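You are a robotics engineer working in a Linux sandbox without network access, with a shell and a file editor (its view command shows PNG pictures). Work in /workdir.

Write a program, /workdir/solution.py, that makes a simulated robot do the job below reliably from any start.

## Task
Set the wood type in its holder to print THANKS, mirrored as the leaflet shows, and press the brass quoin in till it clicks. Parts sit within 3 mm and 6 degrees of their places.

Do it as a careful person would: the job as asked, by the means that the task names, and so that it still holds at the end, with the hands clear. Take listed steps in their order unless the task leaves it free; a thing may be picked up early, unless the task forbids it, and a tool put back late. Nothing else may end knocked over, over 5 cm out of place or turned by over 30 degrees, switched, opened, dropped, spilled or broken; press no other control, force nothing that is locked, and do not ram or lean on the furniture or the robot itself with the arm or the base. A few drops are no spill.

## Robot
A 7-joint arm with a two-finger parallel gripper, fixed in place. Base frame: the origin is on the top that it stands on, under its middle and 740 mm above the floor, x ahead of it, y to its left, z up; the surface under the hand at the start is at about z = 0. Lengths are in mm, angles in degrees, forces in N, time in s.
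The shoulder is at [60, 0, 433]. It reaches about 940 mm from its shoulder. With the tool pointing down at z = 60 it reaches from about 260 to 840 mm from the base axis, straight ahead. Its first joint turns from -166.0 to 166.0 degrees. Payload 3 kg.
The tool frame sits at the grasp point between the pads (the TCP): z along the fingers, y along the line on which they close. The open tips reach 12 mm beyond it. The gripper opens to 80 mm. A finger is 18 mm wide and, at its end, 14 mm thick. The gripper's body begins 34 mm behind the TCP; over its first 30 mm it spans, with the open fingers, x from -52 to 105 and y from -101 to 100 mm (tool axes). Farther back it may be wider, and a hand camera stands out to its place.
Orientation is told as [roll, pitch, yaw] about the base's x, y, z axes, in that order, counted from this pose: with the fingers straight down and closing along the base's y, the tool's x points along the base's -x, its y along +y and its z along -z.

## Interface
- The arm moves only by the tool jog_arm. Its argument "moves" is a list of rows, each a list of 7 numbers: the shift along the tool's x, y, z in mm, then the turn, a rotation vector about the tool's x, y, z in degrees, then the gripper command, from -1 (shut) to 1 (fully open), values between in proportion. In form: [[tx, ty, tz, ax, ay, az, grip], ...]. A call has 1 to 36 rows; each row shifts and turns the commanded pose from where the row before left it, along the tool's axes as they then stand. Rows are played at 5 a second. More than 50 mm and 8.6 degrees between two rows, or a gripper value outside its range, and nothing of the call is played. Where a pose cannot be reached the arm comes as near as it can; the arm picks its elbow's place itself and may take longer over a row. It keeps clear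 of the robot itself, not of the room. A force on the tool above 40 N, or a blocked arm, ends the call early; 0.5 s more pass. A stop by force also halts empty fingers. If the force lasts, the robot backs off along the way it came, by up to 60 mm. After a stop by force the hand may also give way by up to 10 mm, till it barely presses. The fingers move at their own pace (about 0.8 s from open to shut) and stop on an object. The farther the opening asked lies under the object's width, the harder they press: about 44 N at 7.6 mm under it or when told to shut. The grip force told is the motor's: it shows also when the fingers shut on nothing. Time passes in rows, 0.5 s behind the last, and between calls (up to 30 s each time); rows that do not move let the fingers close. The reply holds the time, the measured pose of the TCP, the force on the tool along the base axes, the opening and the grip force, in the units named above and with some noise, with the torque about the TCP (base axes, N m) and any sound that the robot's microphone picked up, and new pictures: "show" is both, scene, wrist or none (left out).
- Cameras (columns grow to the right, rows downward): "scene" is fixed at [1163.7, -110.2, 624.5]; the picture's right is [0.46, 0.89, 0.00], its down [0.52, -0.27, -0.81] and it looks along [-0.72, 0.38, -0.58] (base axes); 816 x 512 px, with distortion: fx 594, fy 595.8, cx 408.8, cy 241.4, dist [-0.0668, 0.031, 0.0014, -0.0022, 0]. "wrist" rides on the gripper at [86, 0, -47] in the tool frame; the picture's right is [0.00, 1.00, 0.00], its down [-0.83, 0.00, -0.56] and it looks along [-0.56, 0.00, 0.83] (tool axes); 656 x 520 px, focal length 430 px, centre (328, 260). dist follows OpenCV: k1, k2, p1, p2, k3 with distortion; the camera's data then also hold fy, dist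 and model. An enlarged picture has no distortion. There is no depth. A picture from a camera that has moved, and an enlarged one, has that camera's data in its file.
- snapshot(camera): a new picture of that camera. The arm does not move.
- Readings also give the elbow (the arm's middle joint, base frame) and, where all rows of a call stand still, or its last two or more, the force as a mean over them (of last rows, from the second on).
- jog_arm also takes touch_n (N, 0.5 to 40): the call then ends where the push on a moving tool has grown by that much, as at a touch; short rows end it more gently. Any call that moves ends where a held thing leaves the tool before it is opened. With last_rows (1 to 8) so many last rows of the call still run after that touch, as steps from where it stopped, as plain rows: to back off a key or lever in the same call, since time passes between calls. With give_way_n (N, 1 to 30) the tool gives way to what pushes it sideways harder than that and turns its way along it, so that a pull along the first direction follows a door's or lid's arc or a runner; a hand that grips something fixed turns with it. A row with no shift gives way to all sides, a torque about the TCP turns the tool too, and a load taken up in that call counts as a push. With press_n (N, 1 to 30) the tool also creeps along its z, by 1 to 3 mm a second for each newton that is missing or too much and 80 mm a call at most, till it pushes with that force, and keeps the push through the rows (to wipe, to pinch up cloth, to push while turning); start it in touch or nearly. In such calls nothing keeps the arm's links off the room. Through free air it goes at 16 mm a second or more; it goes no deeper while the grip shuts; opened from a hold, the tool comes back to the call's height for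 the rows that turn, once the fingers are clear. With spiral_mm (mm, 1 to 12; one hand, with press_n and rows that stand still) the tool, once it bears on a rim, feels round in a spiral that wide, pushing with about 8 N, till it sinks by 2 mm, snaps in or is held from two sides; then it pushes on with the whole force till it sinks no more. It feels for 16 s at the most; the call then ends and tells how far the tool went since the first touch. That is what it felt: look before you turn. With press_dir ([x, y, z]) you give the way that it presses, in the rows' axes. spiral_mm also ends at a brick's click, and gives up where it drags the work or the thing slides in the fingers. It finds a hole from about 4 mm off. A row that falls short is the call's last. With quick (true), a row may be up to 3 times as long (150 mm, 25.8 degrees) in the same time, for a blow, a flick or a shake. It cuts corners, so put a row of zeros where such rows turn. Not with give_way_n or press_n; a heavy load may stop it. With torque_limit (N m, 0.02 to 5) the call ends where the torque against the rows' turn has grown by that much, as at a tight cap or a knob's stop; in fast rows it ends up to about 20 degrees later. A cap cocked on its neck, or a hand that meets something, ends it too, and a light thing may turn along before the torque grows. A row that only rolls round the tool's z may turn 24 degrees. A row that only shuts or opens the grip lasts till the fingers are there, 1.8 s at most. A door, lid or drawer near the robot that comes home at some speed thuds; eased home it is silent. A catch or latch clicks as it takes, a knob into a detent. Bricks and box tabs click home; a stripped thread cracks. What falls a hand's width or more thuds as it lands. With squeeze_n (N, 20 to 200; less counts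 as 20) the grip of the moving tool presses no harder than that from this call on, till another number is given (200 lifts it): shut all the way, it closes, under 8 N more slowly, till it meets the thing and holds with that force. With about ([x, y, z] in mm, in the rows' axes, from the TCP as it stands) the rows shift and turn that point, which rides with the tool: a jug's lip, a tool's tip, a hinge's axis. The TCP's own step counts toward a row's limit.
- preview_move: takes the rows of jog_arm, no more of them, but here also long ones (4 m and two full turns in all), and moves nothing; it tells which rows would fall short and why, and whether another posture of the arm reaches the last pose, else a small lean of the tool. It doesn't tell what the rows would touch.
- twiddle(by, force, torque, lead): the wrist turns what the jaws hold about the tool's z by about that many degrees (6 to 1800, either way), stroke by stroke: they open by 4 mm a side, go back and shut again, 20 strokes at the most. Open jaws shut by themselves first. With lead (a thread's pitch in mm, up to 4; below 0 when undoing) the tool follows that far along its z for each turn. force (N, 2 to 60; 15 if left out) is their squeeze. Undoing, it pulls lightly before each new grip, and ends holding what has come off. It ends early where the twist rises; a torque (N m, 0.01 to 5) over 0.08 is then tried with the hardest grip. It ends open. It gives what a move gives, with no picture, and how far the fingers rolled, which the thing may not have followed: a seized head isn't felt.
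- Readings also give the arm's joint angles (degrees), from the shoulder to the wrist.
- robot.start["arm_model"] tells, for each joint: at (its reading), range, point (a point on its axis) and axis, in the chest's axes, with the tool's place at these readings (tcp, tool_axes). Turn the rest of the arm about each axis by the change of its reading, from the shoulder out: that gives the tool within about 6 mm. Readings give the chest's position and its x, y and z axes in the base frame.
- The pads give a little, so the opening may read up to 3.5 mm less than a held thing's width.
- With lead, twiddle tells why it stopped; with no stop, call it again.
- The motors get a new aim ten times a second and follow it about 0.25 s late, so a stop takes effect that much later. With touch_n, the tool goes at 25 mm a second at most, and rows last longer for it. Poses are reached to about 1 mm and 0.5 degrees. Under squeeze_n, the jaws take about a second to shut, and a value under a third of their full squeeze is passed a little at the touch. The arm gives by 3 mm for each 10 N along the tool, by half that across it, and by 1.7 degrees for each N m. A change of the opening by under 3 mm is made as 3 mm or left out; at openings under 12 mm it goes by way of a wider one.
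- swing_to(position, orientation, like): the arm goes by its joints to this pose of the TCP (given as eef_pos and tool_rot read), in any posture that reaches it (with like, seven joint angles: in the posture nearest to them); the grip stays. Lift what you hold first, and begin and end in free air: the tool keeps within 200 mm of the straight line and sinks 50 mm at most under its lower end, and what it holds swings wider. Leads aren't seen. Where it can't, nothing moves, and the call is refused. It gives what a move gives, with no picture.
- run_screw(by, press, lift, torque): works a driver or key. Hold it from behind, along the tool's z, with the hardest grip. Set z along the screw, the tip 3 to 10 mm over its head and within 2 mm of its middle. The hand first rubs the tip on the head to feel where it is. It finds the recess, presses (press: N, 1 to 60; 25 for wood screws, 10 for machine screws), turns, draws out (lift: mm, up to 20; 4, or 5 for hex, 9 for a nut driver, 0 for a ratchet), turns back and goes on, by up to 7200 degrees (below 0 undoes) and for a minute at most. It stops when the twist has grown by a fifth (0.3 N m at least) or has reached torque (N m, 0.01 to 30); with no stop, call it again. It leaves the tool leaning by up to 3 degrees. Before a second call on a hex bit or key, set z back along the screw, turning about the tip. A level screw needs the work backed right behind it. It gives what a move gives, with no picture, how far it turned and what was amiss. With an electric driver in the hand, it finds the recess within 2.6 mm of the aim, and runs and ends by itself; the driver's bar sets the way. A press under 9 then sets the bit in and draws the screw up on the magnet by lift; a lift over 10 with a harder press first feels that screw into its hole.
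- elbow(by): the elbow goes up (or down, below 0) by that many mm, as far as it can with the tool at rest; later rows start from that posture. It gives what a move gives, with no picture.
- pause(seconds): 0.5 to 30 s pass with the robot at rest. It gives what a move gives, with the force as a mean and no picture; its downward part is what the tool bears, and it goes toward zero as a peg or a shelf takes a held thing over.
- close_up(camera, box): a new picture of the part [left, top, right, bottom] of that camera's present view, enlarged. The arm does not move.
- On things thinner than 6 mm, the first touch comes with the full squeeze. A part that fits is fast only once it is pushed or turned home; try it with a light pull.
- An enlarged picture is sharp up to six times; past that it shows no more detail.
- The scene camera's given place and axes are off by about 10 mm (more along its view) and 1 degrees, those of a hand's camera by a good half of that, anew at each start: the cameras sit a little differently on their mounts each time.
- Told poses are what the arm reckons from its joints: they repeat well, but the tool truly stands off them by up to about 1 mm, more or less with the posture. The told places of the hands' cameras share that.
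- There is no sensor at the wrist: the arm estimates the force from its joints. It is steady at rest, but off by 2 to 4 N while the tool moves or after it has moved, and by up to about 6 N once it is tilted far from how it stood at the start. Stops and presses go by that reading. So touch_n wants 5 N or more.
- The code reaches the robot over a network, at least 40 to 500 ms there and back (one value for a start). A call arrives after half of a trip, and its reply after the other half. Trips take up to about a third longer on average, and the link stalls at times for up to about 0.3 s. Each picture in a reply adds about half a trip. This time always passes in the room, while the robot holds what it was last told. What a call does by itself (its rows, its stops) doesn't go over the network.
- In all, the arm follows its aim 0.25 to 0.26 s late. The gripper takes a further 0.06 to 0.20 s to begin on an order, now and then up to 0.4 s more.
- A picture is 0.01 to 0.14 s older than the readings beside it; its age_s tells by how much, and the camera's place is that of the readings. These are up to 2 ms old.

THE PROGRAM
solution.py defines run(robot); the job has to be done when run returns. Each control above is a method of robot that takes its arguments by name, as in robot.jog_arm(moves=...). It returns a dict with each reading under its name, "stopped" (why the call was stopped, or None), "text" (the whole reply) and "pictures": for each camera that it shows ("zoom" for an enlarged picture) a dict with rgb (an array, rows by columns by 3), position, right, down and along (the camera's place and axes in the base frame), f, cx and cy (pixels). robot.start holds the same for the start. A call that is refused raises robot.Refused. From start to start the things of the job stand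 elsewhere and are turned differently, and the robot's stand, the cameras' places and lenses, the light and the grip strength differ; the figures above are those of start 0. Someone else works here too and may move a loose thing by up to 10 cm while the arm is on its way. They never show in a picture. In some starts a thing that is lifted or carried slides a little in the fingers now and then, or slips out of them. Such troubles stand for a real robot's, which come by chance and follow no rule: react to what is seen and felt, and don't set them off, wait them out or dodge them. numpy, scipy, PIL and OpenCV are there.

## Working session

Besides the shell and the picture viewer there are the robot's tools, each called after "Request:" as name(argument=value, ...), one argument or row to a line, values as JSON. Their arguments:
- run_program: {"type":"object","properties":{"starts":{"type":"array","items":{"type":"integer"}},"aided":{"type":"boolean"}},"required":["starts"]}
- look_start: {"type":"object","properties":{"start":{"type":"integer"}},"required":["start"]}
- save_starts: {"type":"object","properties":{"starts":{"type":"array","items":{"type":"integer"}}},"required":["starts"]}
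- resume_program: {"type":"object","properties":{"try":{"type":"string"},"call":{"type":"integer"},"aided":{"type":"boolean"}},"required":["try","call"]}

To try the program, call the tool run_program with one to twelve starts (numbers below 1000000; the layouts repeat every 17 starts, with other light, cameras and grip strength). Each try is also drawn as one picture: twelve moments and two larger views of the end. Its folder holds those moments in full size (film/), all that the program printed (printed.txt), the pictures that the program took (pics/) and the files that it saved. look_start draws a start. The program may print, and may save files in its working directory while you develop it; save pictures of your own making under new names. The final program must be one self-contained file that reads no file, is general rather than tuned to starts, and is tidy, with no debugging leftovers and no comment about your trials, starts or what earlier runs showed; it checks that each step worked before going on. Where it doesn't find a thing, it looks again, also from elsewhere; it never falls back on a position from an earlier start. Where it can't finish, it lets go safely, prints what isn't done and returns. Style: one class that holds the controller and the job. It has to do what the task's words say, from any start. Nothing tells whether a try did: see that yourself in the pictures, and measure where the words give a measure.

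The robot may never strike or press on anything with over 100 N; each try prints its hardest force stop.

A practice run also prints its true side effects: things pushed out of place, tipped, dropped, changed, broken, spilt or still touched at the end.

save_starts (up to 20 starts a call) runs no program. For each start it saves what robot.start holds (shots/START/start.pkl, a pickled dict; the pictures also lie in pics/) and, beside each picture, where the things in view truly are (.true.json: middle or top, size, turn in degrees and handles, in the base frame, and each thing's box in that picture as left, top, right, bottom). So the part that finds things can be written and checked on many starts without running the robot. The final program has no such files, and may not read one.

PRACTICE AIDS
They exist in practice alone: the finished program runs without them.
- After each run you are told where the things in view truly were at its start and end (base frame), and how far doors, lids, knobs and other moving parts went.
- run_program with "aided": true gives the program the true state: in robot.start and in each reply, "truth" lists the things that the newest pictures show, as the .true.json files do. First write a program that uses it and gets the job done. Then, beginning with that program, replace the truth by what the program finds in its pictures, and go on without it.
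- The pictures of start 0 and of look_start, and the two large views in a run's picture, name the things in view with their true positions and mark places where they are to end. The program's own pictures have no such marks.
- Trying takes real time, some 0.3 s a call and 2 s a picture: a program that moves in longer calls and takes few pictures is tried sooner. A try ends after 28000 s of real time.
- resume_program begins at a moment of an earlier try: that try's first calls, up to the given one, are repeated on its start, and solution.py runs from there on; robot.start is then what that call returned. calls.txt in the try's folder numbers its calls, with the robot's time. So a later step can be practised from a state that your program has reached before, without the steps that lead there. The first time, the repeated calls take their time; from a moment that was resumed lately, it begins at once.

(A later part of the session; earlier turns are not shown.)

```bash
cd /workdir && cat src/d_vision.py src/e_hand.py
```

```text
# ---------------------------------------------------------------- pictures
def make_view(picture, mount=np.eye(4)):
    """A pinhole view with brightness and warmth images; mount corrects the camera's told pose."""
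    rgb, f = picture["rgb"], picture["f"]
    lens = np.array([[f, 0, picture["cx"] - 0.5],
                     [0, picture.get("fy", f), picture["cy"] - 0.5], [0, 0, 1]])
    if picture.get("dist") is not None:
        rgb = cv2.undistort(rgb, lens, np.array(picture["dist"], float))
    axes = np.column_stack([picture["right"], picture["down"], picture["along"]])
    told = frame(*picture["position"])
    told[:3, :3] = Rotation.from_matrix(axes).as_matrix()
    soft = cv2.GaussianBlur(rgb.astype(np.float32), (0, 0), 0.7) + 12.0
    red, green, blue = np.log(soft).transpose(2, 0, 1)
    tones = np.dstack([np.log(soft.mean(axis=2)), red - blue, green - blue - 1.4 * (red - green)])
    return SimpleNamespace(rgb=soft, tones=tones, lens=lens, told=told, pose=told @ mount,
                           free=np.ones(rgb.shape[:2], np.uint8))


def project(view, points):
    rays = apply(inv(view.pose), points) @ view.lens.T
    return rays[..., :2] / np.maximum(rays[..., 2:], 1.0)


def covered(view, boxes, margin=3):
    """A copy of the view in which the given (pose, box) pairs are masked out."""
    free = view.free.copy()
    for pose, box in boxes:
        points = apply(pose, corners(np.linspace(*box, 8)))
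        points = points[apply(inv(view.pose), points)[:, 2] > 15]
        if len(points):
            hull = cv2.convexHull(project(view, points).round().astype(np.int32))
            cv2.fillConvexPoly(free, hull, 0)
            cv2.polylines(free, [hull], True, 0, 2 * margin)
    return SimpleNamespace(**{**vars(view), "free": free})


def is_free(view, pixels):
    height, width = view.free.shape
    u, v = np.clip(pixels, 0, (width - 1, height - 1)).astype(int).T
    return (view.free[v, u] > 0) & (u > 3) & (v > 3) & (u < width - 4) & (v < height - 4)


def top_down(view, centre, half, cell, z):
    """The tones and the mask of a level square, at 2 * half + 1 cells a side."""
    ticks = np.arange(-half, half + 1) * cell
    x, y = np.meshgrid(centre[0] + ticks, centre[1] + ticks)
    pixels = project(view, np.dstack([x, y, np.full_like(x, z)])).astype(np.float32)
    tones = cv2.remap(view.tones, pixels, None, cv2.INTER_LINEAR, borderMode=cv2.BORDER_REPLICATE)
    free = cv2.remap(view.free, pixels, None, cv2.INTER_NEAREST) > 0
    return tones, free


def bare_spots(view, centre, radius, room):
    """Points within radius of centre round which there is only plain ground for room mm."""
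    cell = 4
    half = (radius + room) // cell
    tones, free = top_down(view, centre, half, cell, 0.0)
    disc = cv2.getStructuringElement(cv2.MORPH_ELLIPSE, (2 * (room // cell) + 1,) * 2)
    warmth = cv2.GaussianBlur(tones[..., 1], (0, 0), 1.0)
    plain = cv2.morphologyEx(warmth, cv2.MORPH_GRADIENT, disc) < 0.25
    rows, columns = np.nonzero(plain & (cv2.erode(free.astype(np.uint8), disc) > 0))
    spots = []
    for offset in sorted((np.column_stack([columns, rows]) - half) * cell, key=norm):
        if norm(offset) < radius and all(norm(offset - spot) > 40 for spot in spots):
            spots.append(offset)
    return [np.r_[centre[:2] + spot, 0.0] for spot in spots]


def search(view, pattern, centre, radius, z=0.0, least=0.5):
    """Find a pattern on the level z within radius of centre; the hits come best first."""
    cell, size = pattern.cell, norm(pattern.points[:, :2], axis=1).max()
    inner = int(radius / cell) + 3
    half = inner + int(size / cell) + 5
    side = 2 * half + 1
    heights, level = np.unique(pattern.points[:, 2].round(1), return_inverse=True)
    maps = []
    for height in heights:
        tones, free = top_down(view, centre, half, cell, z + height)
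        tones = cv2.GaussianBlur(tones, (0, 0), 1.0) * pattern.gains
        tones -= np.median(tones[free], axis=0) if free.any() else 0
        maps.append(np.dstack([tones * free[..., None], free]))
    maps = np.array(maps, np.float32)
    flat = maps.reshape(-1, 4)
    marks = (pattern.tones * pattern.weights[..., None]).reshape(len(pattern.names), -1)

    def rate(cells, yaw):
        offsets = (apply(frame(yaw=yaw), pattern.points)[:, :2] / cell).round().astype(int)
        got = flat.take(cells[:, None] + (offsets @ (1, side) + level * side * side), axis=0)
        tones = np.ascontiguousarray(got[..., :3])
        means = got.transpose(0, 2, 1) @ pattern.weights.T
        spread = (np.einsum("mnc,mnc->mn", tones, tones) @ pattern.weights.T
                  - (means[:, :3] ** 2).sum(axis=1))
        spread = np.maximum(spread, 0.3 * pattern.spread)
        match = tones.reshape(len(cells), -1) @ marks.T / np.sqrt(spread * pattern.spread)
        return match * (means[:, 3] > 0.7)

    middle, window = maps[len(maps) // 2], (int(1.4 * size / cell),) * 2
    lively = (cv2.blur(middle ** 2, window) - cv2.blur(middle, window) ** 2)[..., :3].sum(axis=2)
    x, y = np.meshgrid(*[np.arange(-(inner // 3) * 3, inner + 1, 3)] * 2)
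    cells = ((y + half) * side + x + half)[np.hypot(x, y) <= inner]
    cells = cells[lively.ravel()[cells] > 0.12 * pattern.spread.min()]
    if not len(cells):
        return []
    yaws = np.arange(0, 360, pattern.turn)
    scores = np.array([np.concatenate([rate(part, yaw) for part in
                                       np.array_split(cells, len(cells) // 1000 + 1)])
                       for yaw in yaws])
    best = scores.max(axis=(0, 2))
    spots = np.column_stack([cells % side, cells // side])
    near = (grid(2, 2, 1)[:, :2] @ (1, side)).astype(int)
    hits = []
    while best.max() > least - 0.15 and len(hits) < 30:
        spot = best.argmax()
        close = norm(spots - spots[spot], axis=1) * cell < 0.75 * size
        options = []
        for k, name in enumerate(pattern.names):
            local = scores[:, close, k]
            turn, at = np.unravel_index(local.argmax(), local.shape)
            for yaw in yaws[turn] + pattern.turn * np.linspace(-0.75, 0.75, 7):
                fine = rate(cells[close][at] + near, yaw)[:, k]
                options.append((fine.max(), name, cells[close][at] + near[fine.argmax()], yaw))
        score, name, at, yaw = max(options)
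        best[close] = 0
        scores[:, close] = 0
        hits.append(SimpleNamespace(name=name, score=score, pose=frame(
            centre[0] + (at % side - half) * cell, centre[1] + (at // side - half) * cell, z, yaw)))
    return sorted((hit for hit in hits if hit.score >= least), key=lambda hit: -hit.score)


def probe(view, shape, pose, reach):
    """Edge strength across each visible edge sample, and how the sample moves with the pose."""
    rays = apply(inv(pose), view.pose[:3, 3]) - shape.points
    keep = ((rays[:, None] * shape.fronts).sum(axis=2) >= 0).all(axis=1)
    for low, high in shape.solids:
        cuts = (np.array([low + 0.15, high - 0.15])[:, None] - shape.points) / (rays + 1e-9)
        enter, leave = cuts.min(axis=0).max(axis=1), cuts.max(axis=0).min(axis=1)
        keep &= (enter > leave) | (leave < 0.002)
    beside = shape.points + 0.6 * shape.out / norm(shape.out, axis=1, keepdims=True)
    for level in shape.ink_levels:
        passing = beside + rays * (level - beside[:, 2:]) / np.maximum(rays[:, 2:], 1e-3)
        column, row = ink_cells(passing[:, :2]).round().astype(int).T
        keep &= shape.ink[row, column] == 0
    keep &= is_free(view, project(view, apply(pose, shape.points)))
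    if keep.sum() < 12:
        return None
    points = shape.points[keep]
    pixels = project(view, apply(pose, points))

    def shift(step):
        return project(view, apply(pose, points + 0.1 * step[keep])) - pixels

    along = shift(shape.tangent)
    along /= norm(along, axis=1, keepdims=True) + 1e-9
    across = along[:, ::-1] * (1, -1)
    across *= np.where((across * shift(shape.out)).sum(axis=1, keepdims=True) < 0, -1, 1)
    offsets = np.arange(-reach - 0.5, reach + 0.75, 0.5)
    spots = pixels[:, None] + offsets[:, None] * across[:, None]

    def slopes(image):
        profile = np.mean([cv2.remap(image, np.float32(spots + k * along[:, None]), None,
                                     cv2.INTER_LINEAR, borderMode=cv2.BORDER_REPLICATE)
                           for k in (-1, 0, 1)], axis=0)
        return profile[:, 2:] - profile[:, :-2]

    slope, change = slopes(view.tones)[..., :2], shape.change[keep][:, None]
    strength = np.where(change.any(axis=2), (slope * change).sum(axis=2), norm(slope, axis=2))
    moves = np.stack([((project(view, apply(pose @ nudge(0.01 * unit), points)) - pixels)
                       * across).sum(axis=1) * 100 for unit in np.eye(6)], axis=1)
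    return SimpleNamespace(points=points, pixels=pixels, across=across, moves=moves, reach=reach,
                           strength=np.maximum(strength, 0), weight=shape.weight[keep],
                           steepness=norm(slopes(view.rgb), axis=2))


def sweep_edges(view, shape, pose, span):
    """The pose on a grid within span (shift and turn) whose edges lie best on the picture's."""
    seen = probe(view, shape, pose, 1)
    if seen is None:
        return pose
    travel = np.sqrt((seen.moves ** 2).mean(axis=0)) * span
    seen = probe(view, shape, pose, int(min(90, (abs(seen.moves) @ span).max() + 3)))
    step = 0.8
    while np.prod(2 * np.ceil(travel / step) + 1) > 25000:
        step *= 1.15
    axes = [np.linspace(-s, s, int(2 * np.ceil(t / step) + 1)) for s, t in zip(span, travel)]
    trials = np.stack(np.meshgrid(*axes), axis=-1).reshape(-1, 6)
    gain = np.tanh(seen.strength / 0.12).astype(np.float32)
    gain = cv2.GaussianBlur(gain, (0, 1), 1.2 * step) * np.sqrt(seen.weight)[:, None]
    scores = np.zeros(len(trials))
    for row, move in zip(gain, seen.moves):
        scores += row[np.clip(2 * (trials @ move + seen.reach) + 0.5, 0, len(row) - 1).astype(int)]
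    return pose @ nudge(trials[scores.argmax()])


def fit_edges(view, shape, guess, span, sigma):
    """Fit a shape's edges to the picture, from a guess that is off by up to span.

    sigma tells how far the guess is trusted. The result's support is the share of the
    visible edges that lie on edges of the picture.
    """
    span, sigma = np.array(span, float), np.array(sigma, float)
    pose = guess
    for part in (1.0, 0.25) if span.any() else ():
        pose = sweep_edges(view, shape, pose, span * part)
    for reach in (5, 4, 3, 3, 2, 2, 2):
        seen = probe(view, shape, pose, reach)
        if seen is None:
            return SimpleNamespace(pose=guess, support=0.0, count=0)
        left, mid, right = seen.steepness[:, :-2], seen.steepness[:, 1:-1], seen.steepness[:, 2:]
        offsets, strength = np.arange(mid.shape[1]) * 0.5 - reach + 0.5, seen.strength[:, 1:-1]
        merit = np.sqrt(strength) * np.exp(-(offsets / reach) ** 2) * (mid >= left) * (mid > right)
        at = np.arange(len(mid)), merit.argmax(axis=1)
        bend = np.minimum(left[at] - 2 * mid[at] + right[at], -1e-6)
        found = offsets[at[1]] + np.clip(0.25 * (left[at] - right[at]) / bend, -0.5, 0.5)
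        clear = np.clip((strength[at] - 0.012) / 0.04, 0, 1) * (merit[at] > 0)
        drift, step = between(guess, pose), np.zeros(6)
        for _ in range(5):
            miss = found - seen.moves @ step
            weight = seen.weight * clear / (1 + (miss / (0.25 * reach)) ** 2) ** 2
            normal = seen.moves.T @ (seen.moves * weight[:, None]) + np.diag(sigma ** -2)
            step = np.linalg.solve(normal, seen.moves.T @ (weight * found) - drift / sigma ** 2)
        pose = pose @ nudge(step)
    support = np.average((abs(miss) < 1.0) * clear, weights=seen.weight)
    return SimpleNamespace(pose=pose, support=support, count=len(found), view=view, weight=weight,
                           points=seen.points, across=seen.across,
                           pixels=seen.pixels + found[:, None] * seen.across)


def fit_part(view, name, guess, shift, turn):
    """Fit a loose part that is within shift and turn of the guess; it may lean on something."""
    up = upward(guess)
    shape, vertical = part_shape(name, up), np.abs(up)
    span = np.r_[np.full(3, shift), turn * vertical]
    best = fit_edges(view, shape, guess, span, np.r_[5 - 2 * vertical, 0.3 + 8 * vertical])
    if 0.1 < best.support < 0.7:
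        top = frame(*apply(guess, np.mean(part_box(name), axis=0)) + (0, 0, 10))
        for lean, side in itertools.product((12, 26), range(0, 360, 45)):
            pivot = top @ frame(yaw=side)
            leaning = lifted(pivot @ frame(pitch=lean) @ inv(pivot) @ guess, lean / 5)
            fit = fit_edges(view, shape, leaning, span, (5, 5, 5, 8, 8, 8))
            if fit.support > max(best.support + 0.05, 0.5):
                best = fit
    return best


def solve_mount(fits):
    """The hand camera's offset from its told pose, from fits of one standing thing."""
    def misses(x):
        thing, out = frame(x[6], x[7], 0, x[8]), []
        for fit, play in zip(fits, x[9:].reshape(-1, 6)):
            view = SimpleNamespace(lens=fit.view.lens, pose=fit.view.told @ nudge(x[:6] + play))
            gap = project(view, apply(thing, fit.points)) - fit.pixels
            out += [(gap * fit.across).sum(axis=1) * np.sqrt(fit.weight), play / ARM_PLAY]
        return np.concatenate(out + [x[:6] / MOUNT_PLAY])

    last = fits[-1].pose
    start = np.r_[np.zeros(6), last[:2, 3], heading(last), np.zeros(6 * len(fits))]
    x = least_squares(misses, start).x
    strain = abs(x[9:].reshape(-1, 6) / ARM_PLAY).max()
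    return nudge(x[:6]), frame(x[6], x[7], 0, x[8]), strain
# ---------------------------------------------------------------- the hand
def finger_boxes(opening):
    half = opening / 2
    return [np.sort([(-x, side * half, low), (x, side * (half + thick), high)], axis=0)
            for side in (-1, 1) for x, thick, low, high in ((9, 14, -12, 8), (10.5, 27, 8, 34))]


def resting(name, pose):
    """How a part lies: the level frame under its middle, and its size along that frame's axes."""
    low, high = np.array(part_box(name))
    up = abs(pose[2, :3]).argmax()
    along = 0 if up == 1 else 1
    size = (high - low)[[3 - up - along, along, up]]
    yaw = np.degrees(np.arctan2(-pose[0, along], pose[1, along]))
    return frame(*apply(pose, (low + high) / 2) - (0, 0, size[2] / 2), yaw), tuple(size)


@functools.lru_cache
def make_grasps(size):
    """The ways to take a box of this size, plainest first, as poses of the hand in its frame.

    A square grasp holds the box flat by its ends, with the fingertips above the holder's rails.
    """
    grasps = []
    tips = max(size[2] - 12.5, min(TIP_HEIGHT, size[2] - 10))
    for side, pitch, twist, slide, play in itertools.product(
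            (0, 180, 90, 270), (0, 8, -8, 15, -15, -20, 22, 30, 36, 42),
            (0, 10, -10, 20, -20, 28, -28), (0, -0.22, 0.22), (16, 8)):
        other, span = size[:2] if side % 180 == 0 else size[1::-1]
        lean, skew = np.radians([abs(pitch), abs(twist)])
        height = tips + 12 * np.cos(lean) + 9 * np.sin(lean)
        grasps.append(SimpleNamespace(
            pose=frame(yaw=side) @ frame(slide * other, 0, height, twist, pitch), side=side,
            span=span, opening=min(80.0, span + play + other * np.sin(skew)),
            square=side % 180 == 0 and not twist,
            cost=max(pitch, -1.5 * pitch) + 2.5 * abs(twist) + 65 * abs(slide) + 2 * (16 - play)))
    return sorted(grasps, key=lambda grasp: grasp.cost)


def landings(name, in_hand):
    """Poses of the hand for letting go of a part over the origin, best first.

    A part that lies over is rolled a quarter turn towards upright; where the hand would then
    meet the ground first, the part falls the last bit.
    """
    part = apply(in_hand, corners(part_box(name)))
    body = np.concatenate([corners(box) for box in HAND_BOXES + finger_boxes(LENGTH)])
    options = []
    for pitch in range(-20, 77, 3):
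        hand = frame(pitch=pitch)
        points = apply(hand, part)
        lowest = points[:, 2].min()
        fall = max(0.0, lowest + 8 - apply(hand, body)[:, 2].min())
        quarters, lean = divmod(tilt(hand @ in_hand), 90)
        options.append(SimpleNamespace(
            pose=frame(*-points.mean(axis=0)[:2], fall - lowest) @ hand, fall=fall,
            cost=100 * quarters + lean ** 2 / (2 * WIDTH[name]) + fall))
    return sorted(options, key=lambda option: option.cost)


def blend(stops, step):
    """Poses through the stops (x, y, z, yaw, pitch, roll), each within one row of the last."""
    path = [frame(*stops[0])]
    for a, b in zip(stops, stops[1:]):
        count = int(np.ceil(max(norm((b - a)[:3]) / step, abs(b - a)[3:].sum() / 7.5, 1)))
        path += [frame(*(a + (b - a) * (i + 1) / count)) for i in range(count)]
    return path
```

```bash
cd /workdir && sed -n 1,420p src/g_job.py
```

```text
# ---------------------------------------------------------------- the controller and the job
class TypeSetter:
    """A step that does not work out raises RuntimeError; run then looks again and goes on."""

    def __init__(self, robot):
        self.robot = robot
        self.reply = self.hand = None
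        self.clicked = self.surveyed = False
        self.read(robot.start)
        self.shoulder = np.add(robot.start["chest position"], robot.start["arm_model"]["point"][0])
        self.opening = 80.0
        self.mount = np.eye(4)
        self.patterns = {"letter": letter_pattern(), QUOIN: quoin_pattern(), "lump": lump_pattern(),
                         "holder": holder_pattern(), "leaflet": leaflet_pattern()}
        self.holder = self.leaflet = None
        self.loose = {}     # the poses of the parts that lie about
        self.row = {}       # the places of the parts that are set
        self.held = None    # the part in the fingers: its name, its span and its pose in the hand
        self.trail = {}     # where each part was last known to be
        self.bare = []      # spots on the table where a part can be put down
        self.shunned = collections.Counter()    # added cost of the grasps that have failed

    # ------------------------------------------------------------ what is within reach
    def stance(self, pose):
        """x, y, z, yaw, pitch and roll, with the yaw unwound to lie within the wrist's range."""
        roll, pitch, yaw = Rotation.from_matrix(pose[:3, :3]).as_euler("xyz", degrees=True)
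        x, y = (pose[:3, 3] - self.shoulder)[:2]
        middle = np.degrees(np.arctan2(y, x)) + np.mean(WRIST_TURN)
        return np.r_[pose[:3, 3], middle + wrap(yaw - middle), pitch, roll]

    def in_reach(self, hand, slack):
        x, y, z = (self.shoulder - apply(hand, (0, 0, FLANGE))) @ hand[:3, :3]
        stretch = np.hypot(np.hypot(x, y) - WRIST_OFFSET, z)
        middle = np.mean(WRIST_TURN)
        turn = middle + wrap(-np.degrees(np.arctan2(-y, -x)) - middle)
        return (STRETCH[0] - slack < stretch < STRETCH[1] + slack
                and WRIST_TURN[0] - slack < turn < WRIST_TURN[1] + slack)

    def tall_things(self):
        """The robot's stand and the leaflet as (pose, box, margin to keep)."""
        things = [(np.eye(4), PLATE, 3), (np.eye(4), FOOT, 8)]
        if self.leaflet is not None:
            things.append((self.leaflet @ frame(roll=LEAFLET_LEAN), LEAFLET_BOX, 12))
        return things

    def obstacles(self, skip=None, slack=0.0):
        things = self.tall_things()
        if self.holder is not None:
            things.append((self.holder, HOLDER_BOX, 0.5))
            things += [(self.place(name), part_box(name), 1.0) for name in self.row if name != skip]
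        things += [(pose, part_box(name), 2.5) for name, pose in self.loose.items() if name != skip]
        return [solid(pose, box, max(margin - slack, 0)) for pose, box, margin in things]

    def fits(self, hands, opening, skip=None, slack=0.0, ground=TRAY_RIM + 3):
        """Whether the hand can be at all these poses; slack eases the margins a little."""
        if not all(self.in_reach(hand, slack) for hand in hands):
            return False
        body = [solid(np.eye(4), box, 3.0) for box in HAND_BOXES]
        fingers = [solid(np.eye(4), box) for box in finger_boxes(opening)]
        hands = np.array(hands)
        solids = np.array(body + fingers)[None] @ hands[:, None, :3, :3].swapaxes(2, 3)
        solids[:, :, 0] += hands[:, None, :3, 3]
        heights = solids[:, :len(body), :, 2]
        return ((heights[..., 0] - abs(heights[..., 1:]).sum(axis=2)).min() > ground - slack
                and not collide(solids.reshape(-1, 4, 3), self.obstacles(skip, slack)))

    def routes(self, start, goal):
        """Clear paths between two poses in free air, shortest and lowest first."""
        a, b = self.stance(start), self.stance(goal)
        low = max(a[2], b[2])
        detours = [np.r_[centre[:2] + apply(frame(yaw=yaw), (out, 0, 0))[:2], z]
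                   for centre in (a, (a + b) / 2, b) for z in {low, max(low, 170), max(low, 400)}
                   for out, yaw in [(0, 0), *itertools.product((70, 160), range(0, 360, 45))]]
        detours.sort(key=lambda via: norm(via - a[:3]) + norm(via - b[:3]) + via[2])
        for stops in [[a, b]] + [[a, np.r_[via, a[3:]], np.r_[via, b[3:]], b] for via in detours]:
            if self.fits([frame(*stop) for stop in stops[1:]], self.opening, slack=4):
                path = blend(stops, 30 if self.held else 45)
                if self.fits(path[1:], self.opening, slack=4):
                    yield path

    def rows(self, path):
        tools = [pose @ TO_TOOL for pose in path]
        return [[*map(float, between(a, b)), float(self.opening / 40 - 1)]
                for a, b in zip(tools, tools[1:])]

    def previewed(self, *legs):
        """Whether the robot itself finds that it can follow these paths one after the other."""
        most = 32 // sum(len(leg) > 1 for leg in legs)
        path = [leg[i] for leg in legs
                for i in np.unique(np.linspace(0, len(leg) - 1, most).round().astype(int))]
        try:
            reply = self.listen(self.robot.preview_move(moves=self.rows(path)))
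        except self.robot.Refused:
            return False
        if "would fall short" in reply: dbg("  preview:", reply["text"][:170]) #DBG
        return "would fall short" not in reply

    def reachable(self, *poses):
        """Whether the arm can come down from above on each of these poses in turn."""
        legs, start = [], self.hand
        for pose in poses:
            legs += [next(self.routes(start, lifted(pose, HOVER)), None), [pose]]
            start = lifted(pose, HOVER)
        return all(legs) and self.previewed(*legs)

    # ------------------------------------------------------------ moving
    def listen(self, reply):
        for sound in re.findall("snap|click|pop", str(reply.get("heard"))):
            self.clicked = sound != "pop"
        return reply

    def read(self, reply):
        roll, pitch, yaw = reply["tool_rot"]
        self.reply, self.hand = self.listen(reply), frame(*reply["eef_pos"], yaw, pitch, roll)
        trace(self, reply) #DBG

    def play(self, path, **options):
        """Follow a path; tells whether a touch that was asked for has ended it."""
        rows = self.rows([*path, path[-1]])
        for first in range(0, len(rows), 36):
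            self.read(self.robot.jog_arm(moves=rows[first:first + 36], **options))
            self.check_hold()
            if self.reply["stopped"]:
                if "touch_n" not in options:
                    raise RuntimeError(f"the arm was stopped ({self.reply['stopped']})")
                return True
        return False

    def move(self, goal, step=20.0, **options):
        """Go straight to a pose nearby."""
        a, b = self.stance(self.hand), self.stance(goal)
        b[3] = a[3] + wrap(b[3] - a[3])
        return self.play(blend([a, b], step), **options)

    def travel(self, goal):
        """Go round the things to a pose in free air."""
        path = next(filter(self.previewed, itertools.islice(self.routes(self.hand, goal), 6)), None)
        if path is None:
            raise RuntimeError("there is no clear way for the arm")
        self.play(path)
        if norm(between(self.hand, goal)[:3]) > 2.0:
            self.move(goal)

    def set_fingers(self, opening):
        self.opening = opening
        self.play([self.hand] * 4)

    def check_hold(self):
        if self.held and self.reply["grip_width"] < self.held.span - 5:
            name, self.held = self.held.name, None
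            self.trail[name] = self.hand[:3, 3] * (1, 1, 0)
            if name == QUOIN and norm((self.place(name) - self.hand)[:2, 3]) < 15:
                self.row[name] = PLACES[name]   # pressing it will tell whether it has fallen in
            raise RuntimeError(f"the {name} is not in the fingers any more")

    # ------------------------------------------------------------ seeing
    def look(self):
        """A view from the hand camera at rest, with the fingers and the stand masked out."""
        self.read(self.robot.pause(seconds=0.5))
        self.check_hold()
        picture = self.listen(self.robot.snapshot(camera="wrist"))["pictures"]["wrist"]
        view = make_view(picture, self.mount)
        self.hand = view.told @ inv(CAMERA)
        keep(self, view) #DBG
        boxes = [(self.hand, box) for box in finger_boxes(self.reply["grip_width"])]
        margin = 60 if np.array_equal(self.mount, np.eye(4)) else 6
        return covered(view, boxes + [(np.eye(4), PLATE)], margin)

    def look_at(self, point, distance, pitch=25, turn=0):
        """View a point from a clear pose; turn is the hand's yaw from its present one."""
        x, y = (point - self.shoulder)[:2]
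        outward = np.degrees(np.arctan2(y, x))
        wanted = heading(self.hand) + turn
        options = sorted(
            itertools.product((1, 1.3, 0.75, 1.8), {pitch, 34, 20, 5, -8, -20},
                              (wanted, *(outward + np.arange(-90, 200, 30)))),
            key=lambda o: 80 * abs(o[0] - 1) + abs(o[1] - pitch) + abs(wrap(o[2] - wanted)) / 4)
        tries = 0
        for scale, lean, yaw in options:
            camera = frame(*point, yaw, lean) @ CAMERA
            camera[:3, 3] = point - scale * distance * camera[:3, 2]
            hand = camera @ inv(CAMERA)
            sight = solid(camera, [(-15, -15, 0), (15, 15, scale * distance - 60)])
            if (hand[2, 3] > 75 and self.fits([hand], self.opening)
                    and not collide([sight], [solid(*thing) for thing in self.tall_things()])):
                path = next(self.routes(self.hand, hand), None)
                if path and self.previewed(path):
                    self.play(path)
                    return self.look()
                tries += 1
                if tries > 12:
                    break
        raise RuntimeError("there is no clear place to look from")

    def outward(self, point):
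        """The turn of the hand after which it faces away from the robot above a point."""
        x, y = (point - self.shoulder)[:2]
        return np.degrees(np.arctan2(y, x)) - heading(self.hand)

    def without_known(self, view):
        return covered(view, [(pose, box) for pose, box, _ in self.tall_things()])

    def spot_leaflet(self, view, centre, radius):
        hits = search(view, self.patterns["leaflet"], centre, radius, 0.0, 0.65)
        if hits:
            self.leaflet = hits[0].pose
            dbg("leaflet", hits[0].score, self.leaflet @ frame(0, 95)) #DBG

    def spot_holder(self, view, centre, radius):
        hits = search(self.without_known(view), self.patterns["holder"], centre, radius, 0.0, 0.55)
        if hits:
            self.holder = hits[0].pose
            dbg("  holder", hits[0].score, self.holder) #DBG
        return bool(hits)

    def spot_parts(self, view, centre, radius):
        """Note the loose parts that the view shows face up within radius of centre."""
        view = covered(self.without_known(view),
                       [(self.place(name), part_box(name)) for name in self.row], 0)
        hits = (search(view, self.patterns["letter"], centre, radius, TRAY_FLOOR, 0.55)
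                + search(covered(view, [(self.holder, BRASS_END)]), self.patterns[QUOIN],
                         centre, radius, TRAY_FLOOR, 0.55))
        found = {}
        for hit in hits:
            if hit.name not in self.row and hit.score + 1 > found.get(hit.name, (0,))[0]:
                fit = fit_part(view, hit.name, hit.pose, 4, 4)
                dbg("  part", hit.name, hit.score, fit.support, fit.pose, tilt(fit.pose)) #DBG
                if hit.score + fit.support > found.get(hit.name, (1.25,))[0]:
                    found[hit.name] = hit.score + fit.support, fit.pose
        self.loose.update({name: pose for name, (_, pose) in found.items()})

    def survey(self):
        """Find the things from above, and calibrate the hand camera on the holder."""
        self.move(frame(*self.hand[:2, 3], 400, heading(self.hand)), 45)
        self.holder = None
        view = make_view(self.robot.snapshot(camera="scene")["pictures"]["scene"])
        centre = (500, 0)
        for azimuth in (30, -30, 0, 70, -70, None):
            self.spot_leaflet(view, centre, 750)
            self.spot_holder(view, centre, 650)
            if azimuth is None or self.holder is not None and self.leaflet is not None:
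                break
            centre = self.shoulder * (1, 1, 0) + apply(frame(yaw=azimuth), (520, 0, 0))
            view = self.look_at(centre, 600, 20, self.outward(centre))
        if self.holder is None:
            raise RuntimeError("the holder is nowhere to be seen")
        centre = self.holder[:3, 3]
        overview = self.look_at(centre, 560, 25, self.outward(centre))
        if not self.spot_holder(overview, centre, 150):
            raise RuntimeError("the holder is not where it was")
        self.calibrate(overview)
        overview.pose = overview.told @ self.mount
        if self.leaflet is not None:
            self.spot_leaflet(overview, self.leaflet[:3, 3], 120)
        self.spot_parts(overview, centre, 450)
        self.bare = bare_spots(self.without_known(overview), centre, 200, ROOM)
        self.surveyed = True

    def calibrate(self, view):
        """Find how the camera sits on the hand, from views of the holder from several sides."""
        shape, fits = holder_shape({}), []
        centre = apply(self.holder, (0, 0, FLOOR))
        for stop in (None, (230, 34, 0), (260, 10, -80), (240, 0, 0), (260, 10, 90)):
            if stop:
                view = self.look_at(centre, *stop[:2], self.outward(centre) + stop[2])
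            fits.append(fit_edges(view, shape, self.holder, (14, 14, 12, 0, 0, 2),
                                  (8, 8, 8, 1, 1, 2)))
            if fits[-1].support < 0.45:
                raise RuntimeError("the holder is not where it was")
            mount, holder, strain = solve_mount(fits)
            dbg("cal", fits[-1].support, strain, between(np.eye(4), mount), holder) #DBG
            if strain > 3.5:
                raise RuntimeError("the views of the holder do not agree")
            self.mount, self.holder = mount, holder

    def find_part(self, name):
        """Look for a part: where it was last, then all round the holder."""
        around = [apply(self.holder @ frame(yaw=yaw), (230, 0, 0)) for yaw in range(0, 360, 60)]
        stops = [(self.trail[name], 280, 170)] if name in self.trail else []
        stops += [(self.holder[:3, 3], 560, 450)] + [(point, 400, 250) for point in around]
        for point, distance, radius in stops:
            try:
                view = self.look_at(point, distance, 30)
            except RuntimeError:
                continue
            self.spot_parts(view, point, radius)
            if name in self.loose:
                return
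        raise RuntimeError(f"the {name} is nowhere to be seen")

    def fit_holder(self, view, span, sigma):
        """Measure the holder near where it is thought to be; tells whether it is there."""
        shape = holder_shape(self.row)
        fit = fit_edges(view, shape, self.holder, span, sigma)
        dbg("  holder fit", fit.support, fit.count, between(self.holder, fit.pose)) #DBG
        show(view, shape, fit.pose) #DBG
        if fit.support > 0.5:
            self.holder = frame(*fit.pose[:3, 3], heading(fit.pose))
        return fit.support > 0.5

    def fit_held(self, view):
        """Measure how the part sits in the fingers; gives the view without it."""
        name, guess = self.held.name, self.hand @ self.held.pose
        fit = fit_edges(view, part_shape(name), guess, (7, 0, 7, 0, 14, 0),
                        (3, 0.7, 3, 0.01, 5, 0.01))
        change = between(guess, fit.pose)
        dbg("  held fit", fit.support, fit.count, change) #DBG
        show(view, part_shape(name), fit.pose) #DBG
        if fit.support < 0.45:
            self.held.square = False
            raise RuntimeError(f"the {name} does not sit right in the fingers")
        has_slid = norm(change[:3]) > 2.2 or abs(change[4]) > 3.0
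        self.held.pose = self.held.pose @ nudge(change * (1 if has_slid else (0, 1, 0, 0, 0, 0)))
        return covered(view, [(fit.pose, part_box(name))], 6)

    def view_holder(self, turn=0):
        """A close view down on the holder, which is measured in it; it may have been moved."""
        for distance in (230, 400, 230, 560, 230):
            centre = apply(self.holder, (0, 0, FLOOR))
            view = self.look_at(centre, distance, 34, turn)
            if self.held:
                view = covered(view, [(self.hand @ self.held.pose, part_box(self.held.name))], 10)
            if (self.spot_holder(view, centre, 0.5 * distance)
                    and self.fit_holder(view, (6, 6, 0, 0, 0, 3), (4, 4, 0.7, 0.1, 0.1, 2))
                    and distance == 230 and norm(self.holder[:2, 3] - centre[:2]) < 20):
                return view
        raise RuntimeError("the holder cannot be made out")

    def inspect(self):
        """Note which letters stand in their places; one that seems amiss gets a second look."""
        if not self.held:
            self.opening = 80.0
        standing = {}
        for turn in (0, 90):
            view = self.view_holder(turn)
            for name in WORD:
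                place, face = self.holder @ frame(PLACES[name], 0, FLOOR), make_shape([], {name: 0})
                fit = fit_edges(view, face, place, (4, 0, 0, 0, 0, 0), (4, 1, 4, 2, 2, 2))
                off = between(place, fit.pose)
                if fit.support > 0.4: dbg("  row", name, fit.support, off) #DBG
                if fit.support > 0.7 and (abs(off) < (2.5, 1.5, 4.5, 4, 4, 3)).all():
                    show(view, face, fit.pose) #DBG
                    standing[name] = PLACES[name] + off[0]
                    self.trail[name] = place[:3, 3]
                    self.loose.pop(name, None)
            if set(self.row) <= {*standing, QUOIN}:
                break
        self.row = {**standing, **{name: at for name, at in self.row.items() if name == QUOIN}}

    # ------------------------------------------------------------ planning
    def place(self, name):
        return self.holder @ frame(self.row.get(name, PLACES[name]), 0, FLOOR)

    def puts(self, name, in_hand, slack=0.0):
        """The poses of the hand that set a part, held in this way, in its place."""
        poses = [self.place(name) @ frame(yaw=yaw) @ inv(in_hand)
                 for yaw in ((0, 180) if name in TWO_WAY else (0,))]
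        return [put for put in poses
                if self.fits([put, lifted(put, HOVER + 10)], LENGTH + 10, name, slack)
                and self.fits([put], LENGTH, name, slack)]

    def can_take(self, name, base, grasp, slack=0.0):
        pick = base @ grasp.pose
        return self.fits([pick, lifted(pick, HOVER)], grasp.opening, name, slack)

    def picks(self, name, slack):
        """Grasps for a loose part, best first, with the hand's poses for taking and setting it.

        The second pose is missing where the part has to be put down and taken afresh.
        """
        part = self.loose[name]
        base, size = resting(name, part)
        options = []
        for grasp in make_grasps(size):
            if len(options) > 60 and grasp.cost > min(option[0] for option in options) + 30:
                break
            if self.can_take(name, base, grasp, slack):
                pick, cost = base @ grasp.pose, grasp.cost + self.shunned[name, grasp.side]
                if grasp.square and tilt(part) < 6:
                    options += [(cost + abs(self.stance(put) - self.stance(pick))[3] / 100, grasp,
                                 [pick, put]) for put in self.puts(name, inv(grasp.pose))]
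                rolling = 4 * landings(name, inv(pick) @ part)[0].cost if tilt(part) > 45 else 0
                options.append((cost + 60 + rolling, grasp, [pick]))
        return [option[1:] for option in sorted(options, key=lambda option: option[0])]

    def plan(self, name):
        """A grasp for a loose part, and whether it can go straight to its place with it."""
        for slack in (0, 3):
            for grasp, poses in self.picks(name, slack)[:40]:
                if self.reachable(*poses):
                    dbg("plan", name, slack, grasp.cost, len(poses), self.stance(grasp.pose)[:5], "pick", self.stance(poses[0])[:4], "put", self.stance(poses[-1])[:4]) #DBG
                    return grasp, len(poses) > 1
        raise RuntimeError(f"the fingers cannot get at the {name}")

    def stopovers(self):
        """Bare spots and poses for letting go of the held part, easiest to go on from first."""
        name, obstacles = self.held.name, self.obstacles()
        onward = list(itertools.islice(
            (grasp for grasp in make_grasps(resting(name, np.eye(4))[1])
             if grasp.square and self.puts(name, inv(grasp.pose))), 12))
        spots = [spot for spot in self.bare
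                 if not collide([solid(frame(*spot), [(-40, -40, 0), (40, 40, 20)])], obstacles)]
        options = []
        for landing, spot, yaw in itertools.product(landings(name, self.held.pose)[:3:2], spots,
                                                    range(0, 360, 30)):
            put = frame(*spot, yaw) @ landing.pose
            if self.fits([put, lifted(put, HOVER)], self.held.span + 16, ground=2):
                base = frame(*spot, heading(resting(name, put @ self.held.pose)[0]))
                then = next((g.cost for g in onward if self.can_take(name, base, g)), 200)
                way = abs(self.stance(put) - self.stance(self.hand))
                options.append((landing.cost + then + norm(way[:2]) / 20 + way[3] / 20,
                                spot, put, landing.fall))
        return [option[1:] for option in sorted(options, key=lambda option: option[0])]

    # ------------------------------------------------------------ the job
    def take(self, name):
        """Pick up a loose part, after a last look at it from just above."""
        grasp, straight = self.plan(name)
        self.opening = grasp.opening
        self.travel(lifted(resting(name, self.loose[name])[0] @ grasp.pose, HOVER))
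```

```bash
cd /workdir && sed -n 420,900p src/g_job.py; cat dbg.py build.py mkres.py dev.py lg.sh
```

```text
        self.travel(lifted(resting(name, self.loose[name])[0] @ grasp.pose, HOVER))
        guess = self.loose.pop(name)
        self.trail[name] = guess[:3, 3] * (1, 1, 0)
        self.shunned[name, grasp.side] += 15
        view = self.look()
        fit = fit_part(view, name, guess, 7, 8)
        dbg("  hover fit", fit.support, fit.count, between(guess, fit.pose), fit.pose, tilt(fit.pose)) #DBG
        show(view, part_shape(name), fit.pose) #DBG
        base = resting(name, fit.pose)[0]
        if fit.support < 0.5 or upward(fit.pose) != upward(guess):
            raise RuntimeError(f"the {name} is not where it was")
        if not self.can_take(name, base, grasp, 4.0):
            self.loose[name] = fit.pose
            raise RuntimeError(f"there is no room for the fingers at the {name}")
        pick = base @ grasp.pose
        self.move(lifted(pick, 20))
        if self.move(pick, 6, touch_n=8) and self.hand[2, 3] > pick[2, 3] + 2.5:
            self.shunned.update({(name, grasp.side): 60, (name, (grasp.side + 180) % 360): 60})
            raise RuntimeError(f"the fingers met something beside the {name}")
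        dbg("  at pick", between(pick, self.hand)) #DBG
        self.set_fingers(grasp.span - 9)
        flat = tilt(fit.pose) < 6
        self.held = SimpleNamespace(
            name=name, span=grasp.span, pose=inv(self.hand) @ fit.pose,
            square=straight and flat and self.reply["grip_width"] < grasp.span + 1.5)
        if flat:
            self.held.pose = inv(grasp.pose)
        self.check_hold()
        self.shunned[name, grasp.side] -= 15
        self.move(lifted(self.hand, HOVER))

    def let_go(self):
        held, self.held = self.held, None
        self.trail[held.name] = (self.hand @ held.pose)[:3, 3] * (1, 1, 0)
        self.set_fingers(min(max(held.span, self.reply["grip_width"]) + 10, 80.0))
        self.move(lifted(self.hand, 20), 10)
        self.move(lifted(self.hand, HOVER - 10))

    def set_down(self):
        """Put the held part on the table, to take it afresh."""
        for spot, put, fall in self.stopovers()[:40]:
            if self.reachable(put):
                dbg("set down", self.held.name, self.stance(put), fall) #DBG
                self.travel(lifted(put, HOVER))
                self.move(lifted(put, 18))
                touched = self.move(lifted(put, -2 if fall else -10), 3, touch_n=6)
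                if self.hand[2, 3] < put[2, 3] + 10 and (touched or fall):
                    return self.let_go()
                self.bare = [other for other in self.bare if other is not spot]
                raise RuntimeError("the table is not bare where it seemed to be")
        raise RuntimeError(f"there is no spot to put the {self.held.name} down")

    def insert(self, put):
        """Line the held part up with the channel, lower it in and slide it up to the row."""
        name = self.held.name
        yaw = heading(inv(self.holder) @ put @ self.held.pose)
        turned = frame(yaw=180 * (abs(yaw) > 90))
        later = [other for other in self.row if PLACES[other] < PLACES[name]]
        gap = 0.0 if later or name == QUOIN else 3.5

        def aim(gap, height):
            return self.place(name) @ frame(-gap, 0, height) @ turned @ inv(self.held.pose)

        def offset():
            return between(self.place(name), self.hand @ self.held.pose @ turned)

        self.travel(aim(gap, HOVER + 10))
        for _ in range(5):
            view = self.fit_held(self.look())
            if not self.fit_holder(view, (0, 2, 0, 0, 0, 0.6), (0.7, 2, 0.5, 0.1, 0.1, 0.7)):
                raise RuntimeError("the holder is not where it was")
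            if not self.fits([aim(0, 0)], LENGTH + 10, name, 4):
                self.held.square = False
                raise RuntimeError(f"the {name} has slid too far in the fingers")
            x, y, z, _, pitch, yaw = offset()
            dbg("  off", offset()) #DBG
            if z < 20 and (abs(np.r_[x + gap, y, pitch, yaw]) < (1.5, 0.6, 2, 0.5)).all():
                break
            if z > 30:
                self.move(aim(gap, 30))
            self.move(aim(max(gap, 1.0), 13), 5, touch_n=8)
        for force in (7, 14):
            self.move(aim(gap, -3), 3, touch_n=force)
            dbg("  depth", offset()) #DBG
            if offset()[2] < (5.5 if name == QUOIN else 3.0):
                break
        else:
            self.held.misses = getattr(self.held, "misses", 0) + 1
            self.held.square = self.held.misses < 2
            raise RuntimeError(f"the {name} has not gone into the channel")
        if gap:
            self.move(aim(-1.5, offset()[2] + 0.3), 1, touch_n=6)
            dbg("  slid", offset()) #DBG
        self.row[name] = PLACES[name]
        self.let_go()

    def deliver(self):
        """Set the held part in its place, or put it down if that cannot be done as it is held."""
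        puts = self.puts(self.held.name, self.held.pose, 2.0) if self.held.square else []
        for put in sorted(puts, key=lambda put: abs(self.stance(put) - self.stance(self.hand))[3]):
            if self.reachable(put):
                return self.insert(put)
        self.set_down()

    def press_quoin(self):
        """Press on the quoin with shut fingers, clear of the last letter, until it clicks."""
        tops = [frame(-3.5, 0, QUOIN_LAYERS[-1][0] + 12, yaw) for yaw in (0, 180)]
        tops.sort(key=lambda top: abs(wrap(heading(inv(self.hand) @ self.holder @ top))))
        self.opening = 0.0
        top = next((top for top in tops if self.fits([self.place(QUOIN) @ top], 0, QUOIN)
                    and self.reachable(self.place(QUOIN) @ top)), None)
        if top is None:
            raise RuntimeError("the fingers cannot get at the quoin")
        self.travel(lifted(self.place(QUOIN) @ top, HOVER))
        if not self.fit_holder(self.look(), (2, 2, 0, 0, 0, 0.6), (2, 2, 0.5, 0.1, 0.1, 0.7)):
            raise RuntimeError("the holder is not where it was")
        top = self.place(QUOIN) @ top
        self.move(lifted(top, 25))
        if not self.move(lifted(top, -5), 3, touch_n=6) or self.hand[2, 3] > top[2, 3] + 7:
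            del self.row[QUOIN]
            raise RuntimeError("the quoin is not in its place")
        dbg("  top", between(top, self.hand)) #DBG
        for force in (20, 26, 32):
            self.move(lifted(self.hand, -14), 1, touch_n=force)
            dbg("  pressed", force, between(top, self.hand)) #DBG
            if self.clicked:
                break
        self.move(lifted(self.hand, HOVER), 10)
        if not self.clicked:
            raise RuntimeError("the quoin has not clicked")

    def undone(self):
        return [name for name in PLACES if name not in self.row]

    def step(self):
        """Check the holder and do the next thing; tells whether all is done."""
        if not self.surveyed:
            self.survey()
        if self.held:
            if self.held.square:
                self.view_holder()
            self.deliver()
        self.inspect()
        if self.clicked:
            if self.undone():
                raise RuntimeError("the line is locked, but not every letter can be made out")
            return True
        if not self.undone():
            self.press_quoin()
            return False
        name = self.undone()[0]
        if name not in self.loose:
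            self.find_part(name)
        self.take(name)
        self.deliver()
        return False

    def back_off(self):
        """Get the hand up and away from the things."""
        with contextlib.suppress(RuntimeError, self.robot.Refused):
            if self.hand[2, 3] < 75:
                self.move(frame(z=85 - self.hand[2, 3]) @ self.hand)

    def give_up(self):
        """Put down what is held, get the hand clear and tell what is not done."""
        if self.held:
            with contextlib.suppress(RuntimeError, self.robot.Refused):
                self.set_down()
        if self.held:
            with contextlib.suppress(RuntimeError, self.robot.Refused):
                self.move(lifted(self.hand, 15 - self.hand[2, 3]), 5, touch_n=6)
                self.let_go()
        self.back_off()
        missing = [f"the {name} is not set" for name in self.undone()]
        print("Not done:", ", ".join(missing + ["the quoin has not clicked"] * (not self.clicked)))

    def run(self):
        most_set = idle_steps = 0
        while idle_steps < 14:
            try:
                if self.step():
                    print("THANKS is set and the quoin has clicked.")
                    return
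            except (RuntimeError, self.robot.Refused) as trouble:
                print(f"Setback: {trouble}.")
                dbg("SETBACK", trouble) #DBG
                self.back_off()
            idle_steps = 0 if len(self.row) > most_set else idle_steps + 1
            most_set = max(most_set, len(self.row))
        self.give_up()


def run(robot):
    TypeSetter(robot).run()
import pickle
_S={'n':0,'t':0,'im':None,'v':True}
def _f(a):
    if isinstance(a,np.ndarray) and a.shape==(4,4): return f"<{a[0,3]:.1f} {a[1,3]:.1f} {a[2,3]:.1f} y{heading(a):.1f}>"
    if isinstance(a,np.ndarray): return '['+' '.join(f'{v:.1f}' for v in a.ravel())+']'
    if isinstance(a,(float,np.floating)): return f'{a:.2f}'
    return str(a)
_log=open('log.txt','w')
def dbg(*a):
    _log.write(f"{_S['t']:.0f}s p{_S['n']} "+' '.join(_f(v) for v in a)+'\n'); _log.flush()
def trace(s,r):
    _S['t']=r['time_s']
    known={'stopped','time_s','eef_pos','tool_rot','wrist_force','wrist_torque','grip_width','grip_force','joint angles','elbow','chest position','chest axes','arm_model','text','pictures','truth','mean force','joints allow a turn about the tool\'s z of'}
    extra={k:v for k,v in r.items() if k not in known and not k.startswith('stop')}
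    _log.write(f"      . {r['time_s']} {r['eef_pos']} {r['tool_rot']} F{r['wrist_force']} w{r['grip_width']} g{r['grip_force']} q{[round(v) for v in r['joint angles']]}\n")
    if r['stopped'] or extra: dbg('   !',(r['stopped'] or '').replace('the force on the tool changed by as much as was asked','touch').replace("; the commanded pose now lies on the row's line, as far along as the tool got",''),extra or '','F',r['wrist_force'],'w',r['grip_width'])
def keep(s,view):
    _S['n']+=1
    _S['im']=cv2.resize(np.clip(view.rgb-12,0,255).astype(np.uint8),None,fx=2,fy=2,interpolation=cv2.INTER_CUBIC)
    pickle.dump(dict(told=view.told,mount=s.mount,holder=s.holder,row=dict(s.row),held=s.held and dict(vars(s.held)),loose=dict(s.loose),width=s.reply['grip_width'],leaflet=s.leaflet,bare=list(s.bare),trail=dict(s.trail)),open(f"v{_S['n']:03d}.pkl",'wb'))
def show(view,shape,pose):
    seen=probe(view,shape,pose,1)
    if seen is not None:
        for u in seen.pixels: cv2.circle(_S['im'],tuple((((u+.5)*2-.5)*16).astype(int)),18,(255,0,0),-1,cv2.LINE_AA,4)
    cv2.imwrite(f"o{_S['n']:03d}.jpg",_S['im'][...,::-1],[1,80])
import glob,sys,re
final='final' in sys.argv
extra=[a for a in sys.argv[1:] if a.endswith('.py')]
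parts=[open(f).read().strip('\n') for f in ['src/_head.py']+sorted(glob.glob('src/[a-z]_*.py'))]
if not final: parts+=[open('dbg.py').read()]+[open(f).read() for f in extra]
s='\n\n\n'.join(parts)+'\n'
if final: s=''.join(l for l in s.splitlines(True) if '#DBG' not in l)
open('solution.py','w').write(s); compile(s,'solution.py','exec'); print(len(s.splitlines()),'lines')
import sys,pickle,numpy as np
run,n=sys.argv[1],int(sys.argv[2]); st=pickle.load(open(f'runs/{run}/v{n:03d}.pkl','rb'))
def lit(v):
    if isinstance(v,np.ndarray): return f'np.array({v.tolist()})'
    if isinstance(v,dict): return '{'+','.join(f'{k!r}:{lit(x)}' for k,x in v.items())+'}'
    if isinstance(v,list): return '['+','.join(map(lit,v))+']'
    return repr(v.item()) if isinstance(v,np.generic) else repr(v)
code=sys.argv[3] if len(sys.argv)>3 else 's.run()'
if code.endswith('.py'): code=open(code).read()
open('res.py','w').write(f'''
def run(robot):
    s=TypeSetter(robot); s.mount={lit(st['mount'])}; s.holder={lit(st['holder'])}; s.leaflet={lit(st['leaflet'])}; s.loose={lit(st['loose'])}; s.row={lit(st['row'])}
    s.opening=robot.start['grip_width']; s.surveyed=True; s.bare={lit(st['bare'])}; s.trail={lit(st['trail'])}
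    held={lit(st['held'])}
    if held: s.held=SimpleNamespace(**held); s.opening=held['span']-9
'''+''.join('    '+l+'\n' for l in code.splitlines()))
import functools, collections, contextlib, re, itertools, pickle, glob, json
import numpy as np, cv2
from numpy.linalg import inv, norm
from scipy.spatial.transform import Rotation
from scipy.optimize import least_squares
from mont import mont
exec(open('/workdir/src/a_geo.py').read())
def load(run,i): return pickle.load(open(glob.glob(f'/workdir/runs/{run}/{i:03d}_*.pkl')[0],'rb'))
from types import SimpleNamespace
np.set_printoptions(suppress=True,linewidth=200)
for _f in sorted(glob.glob('/workdir/src/[b-f]_*.py')): exec(open(_f).read())
def overlay(view,shape,pose,k=1,im=None,col=(255,0,0)):
    if im is None: im=cv2.resize(np.clip(view.rgb-12,0,255).astype(np.uint8),None,fx=k,fy=k,interpolation=cv2.INTER_CUBIC)
    s=probe(view,shape,pose,1)
    if s is not None:
        for u in s.pixels: cv2.circle(im,tuple((((u+.5)*k-.5)*16).astype(int)),10,col,-1,cv2.LINE_AA,4)
    return im
def truth(s):
    T={}
    for c in('scene','wrist'):
        for t in json.load(open(f'/workdir/shots/{s}/pics/000_{c}.true.json'))['things']:
            n=t['name']; n=n.split()[1].upper() if n.startswith('letter') else ('qtray' if n=='quoin tray' else n.split()[-1]); T[n]=t
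    return T
def rv(run,n):
    """the n-th look of a run: view, state"""
    d=f'/workdir/runs/{run}'; st=pickle.load(open(f'{d}/v{n:03d}.pkl','rb'))
    for f in sorted(glob.glob(f'{d}/pics/*_wrist.json')):
        j=json.load(open(f))
        if norm(np.array(j['position'])-st['told'][:3,3])<0.01: break
    else: raise KeyError(n)
    j['rgb']=cv2.imread(f[:-5]+'.png')[...,::-1]; j.setdefault('f',429.5)
    v=make_view(j,st['mount']); st['hand']=v.told@inv(CAMERA)
    return covered(v,[(st['hand'],b) for b in finger_boxes(st['width'])],6),SimpleNamespace(**st)
#!/bin/bash
# lg.sh run [pattern]
grep -v '^      \.' runs/$1/log.txt | grep -E "${2:-.}" | cut -c1-${3:-170}
```

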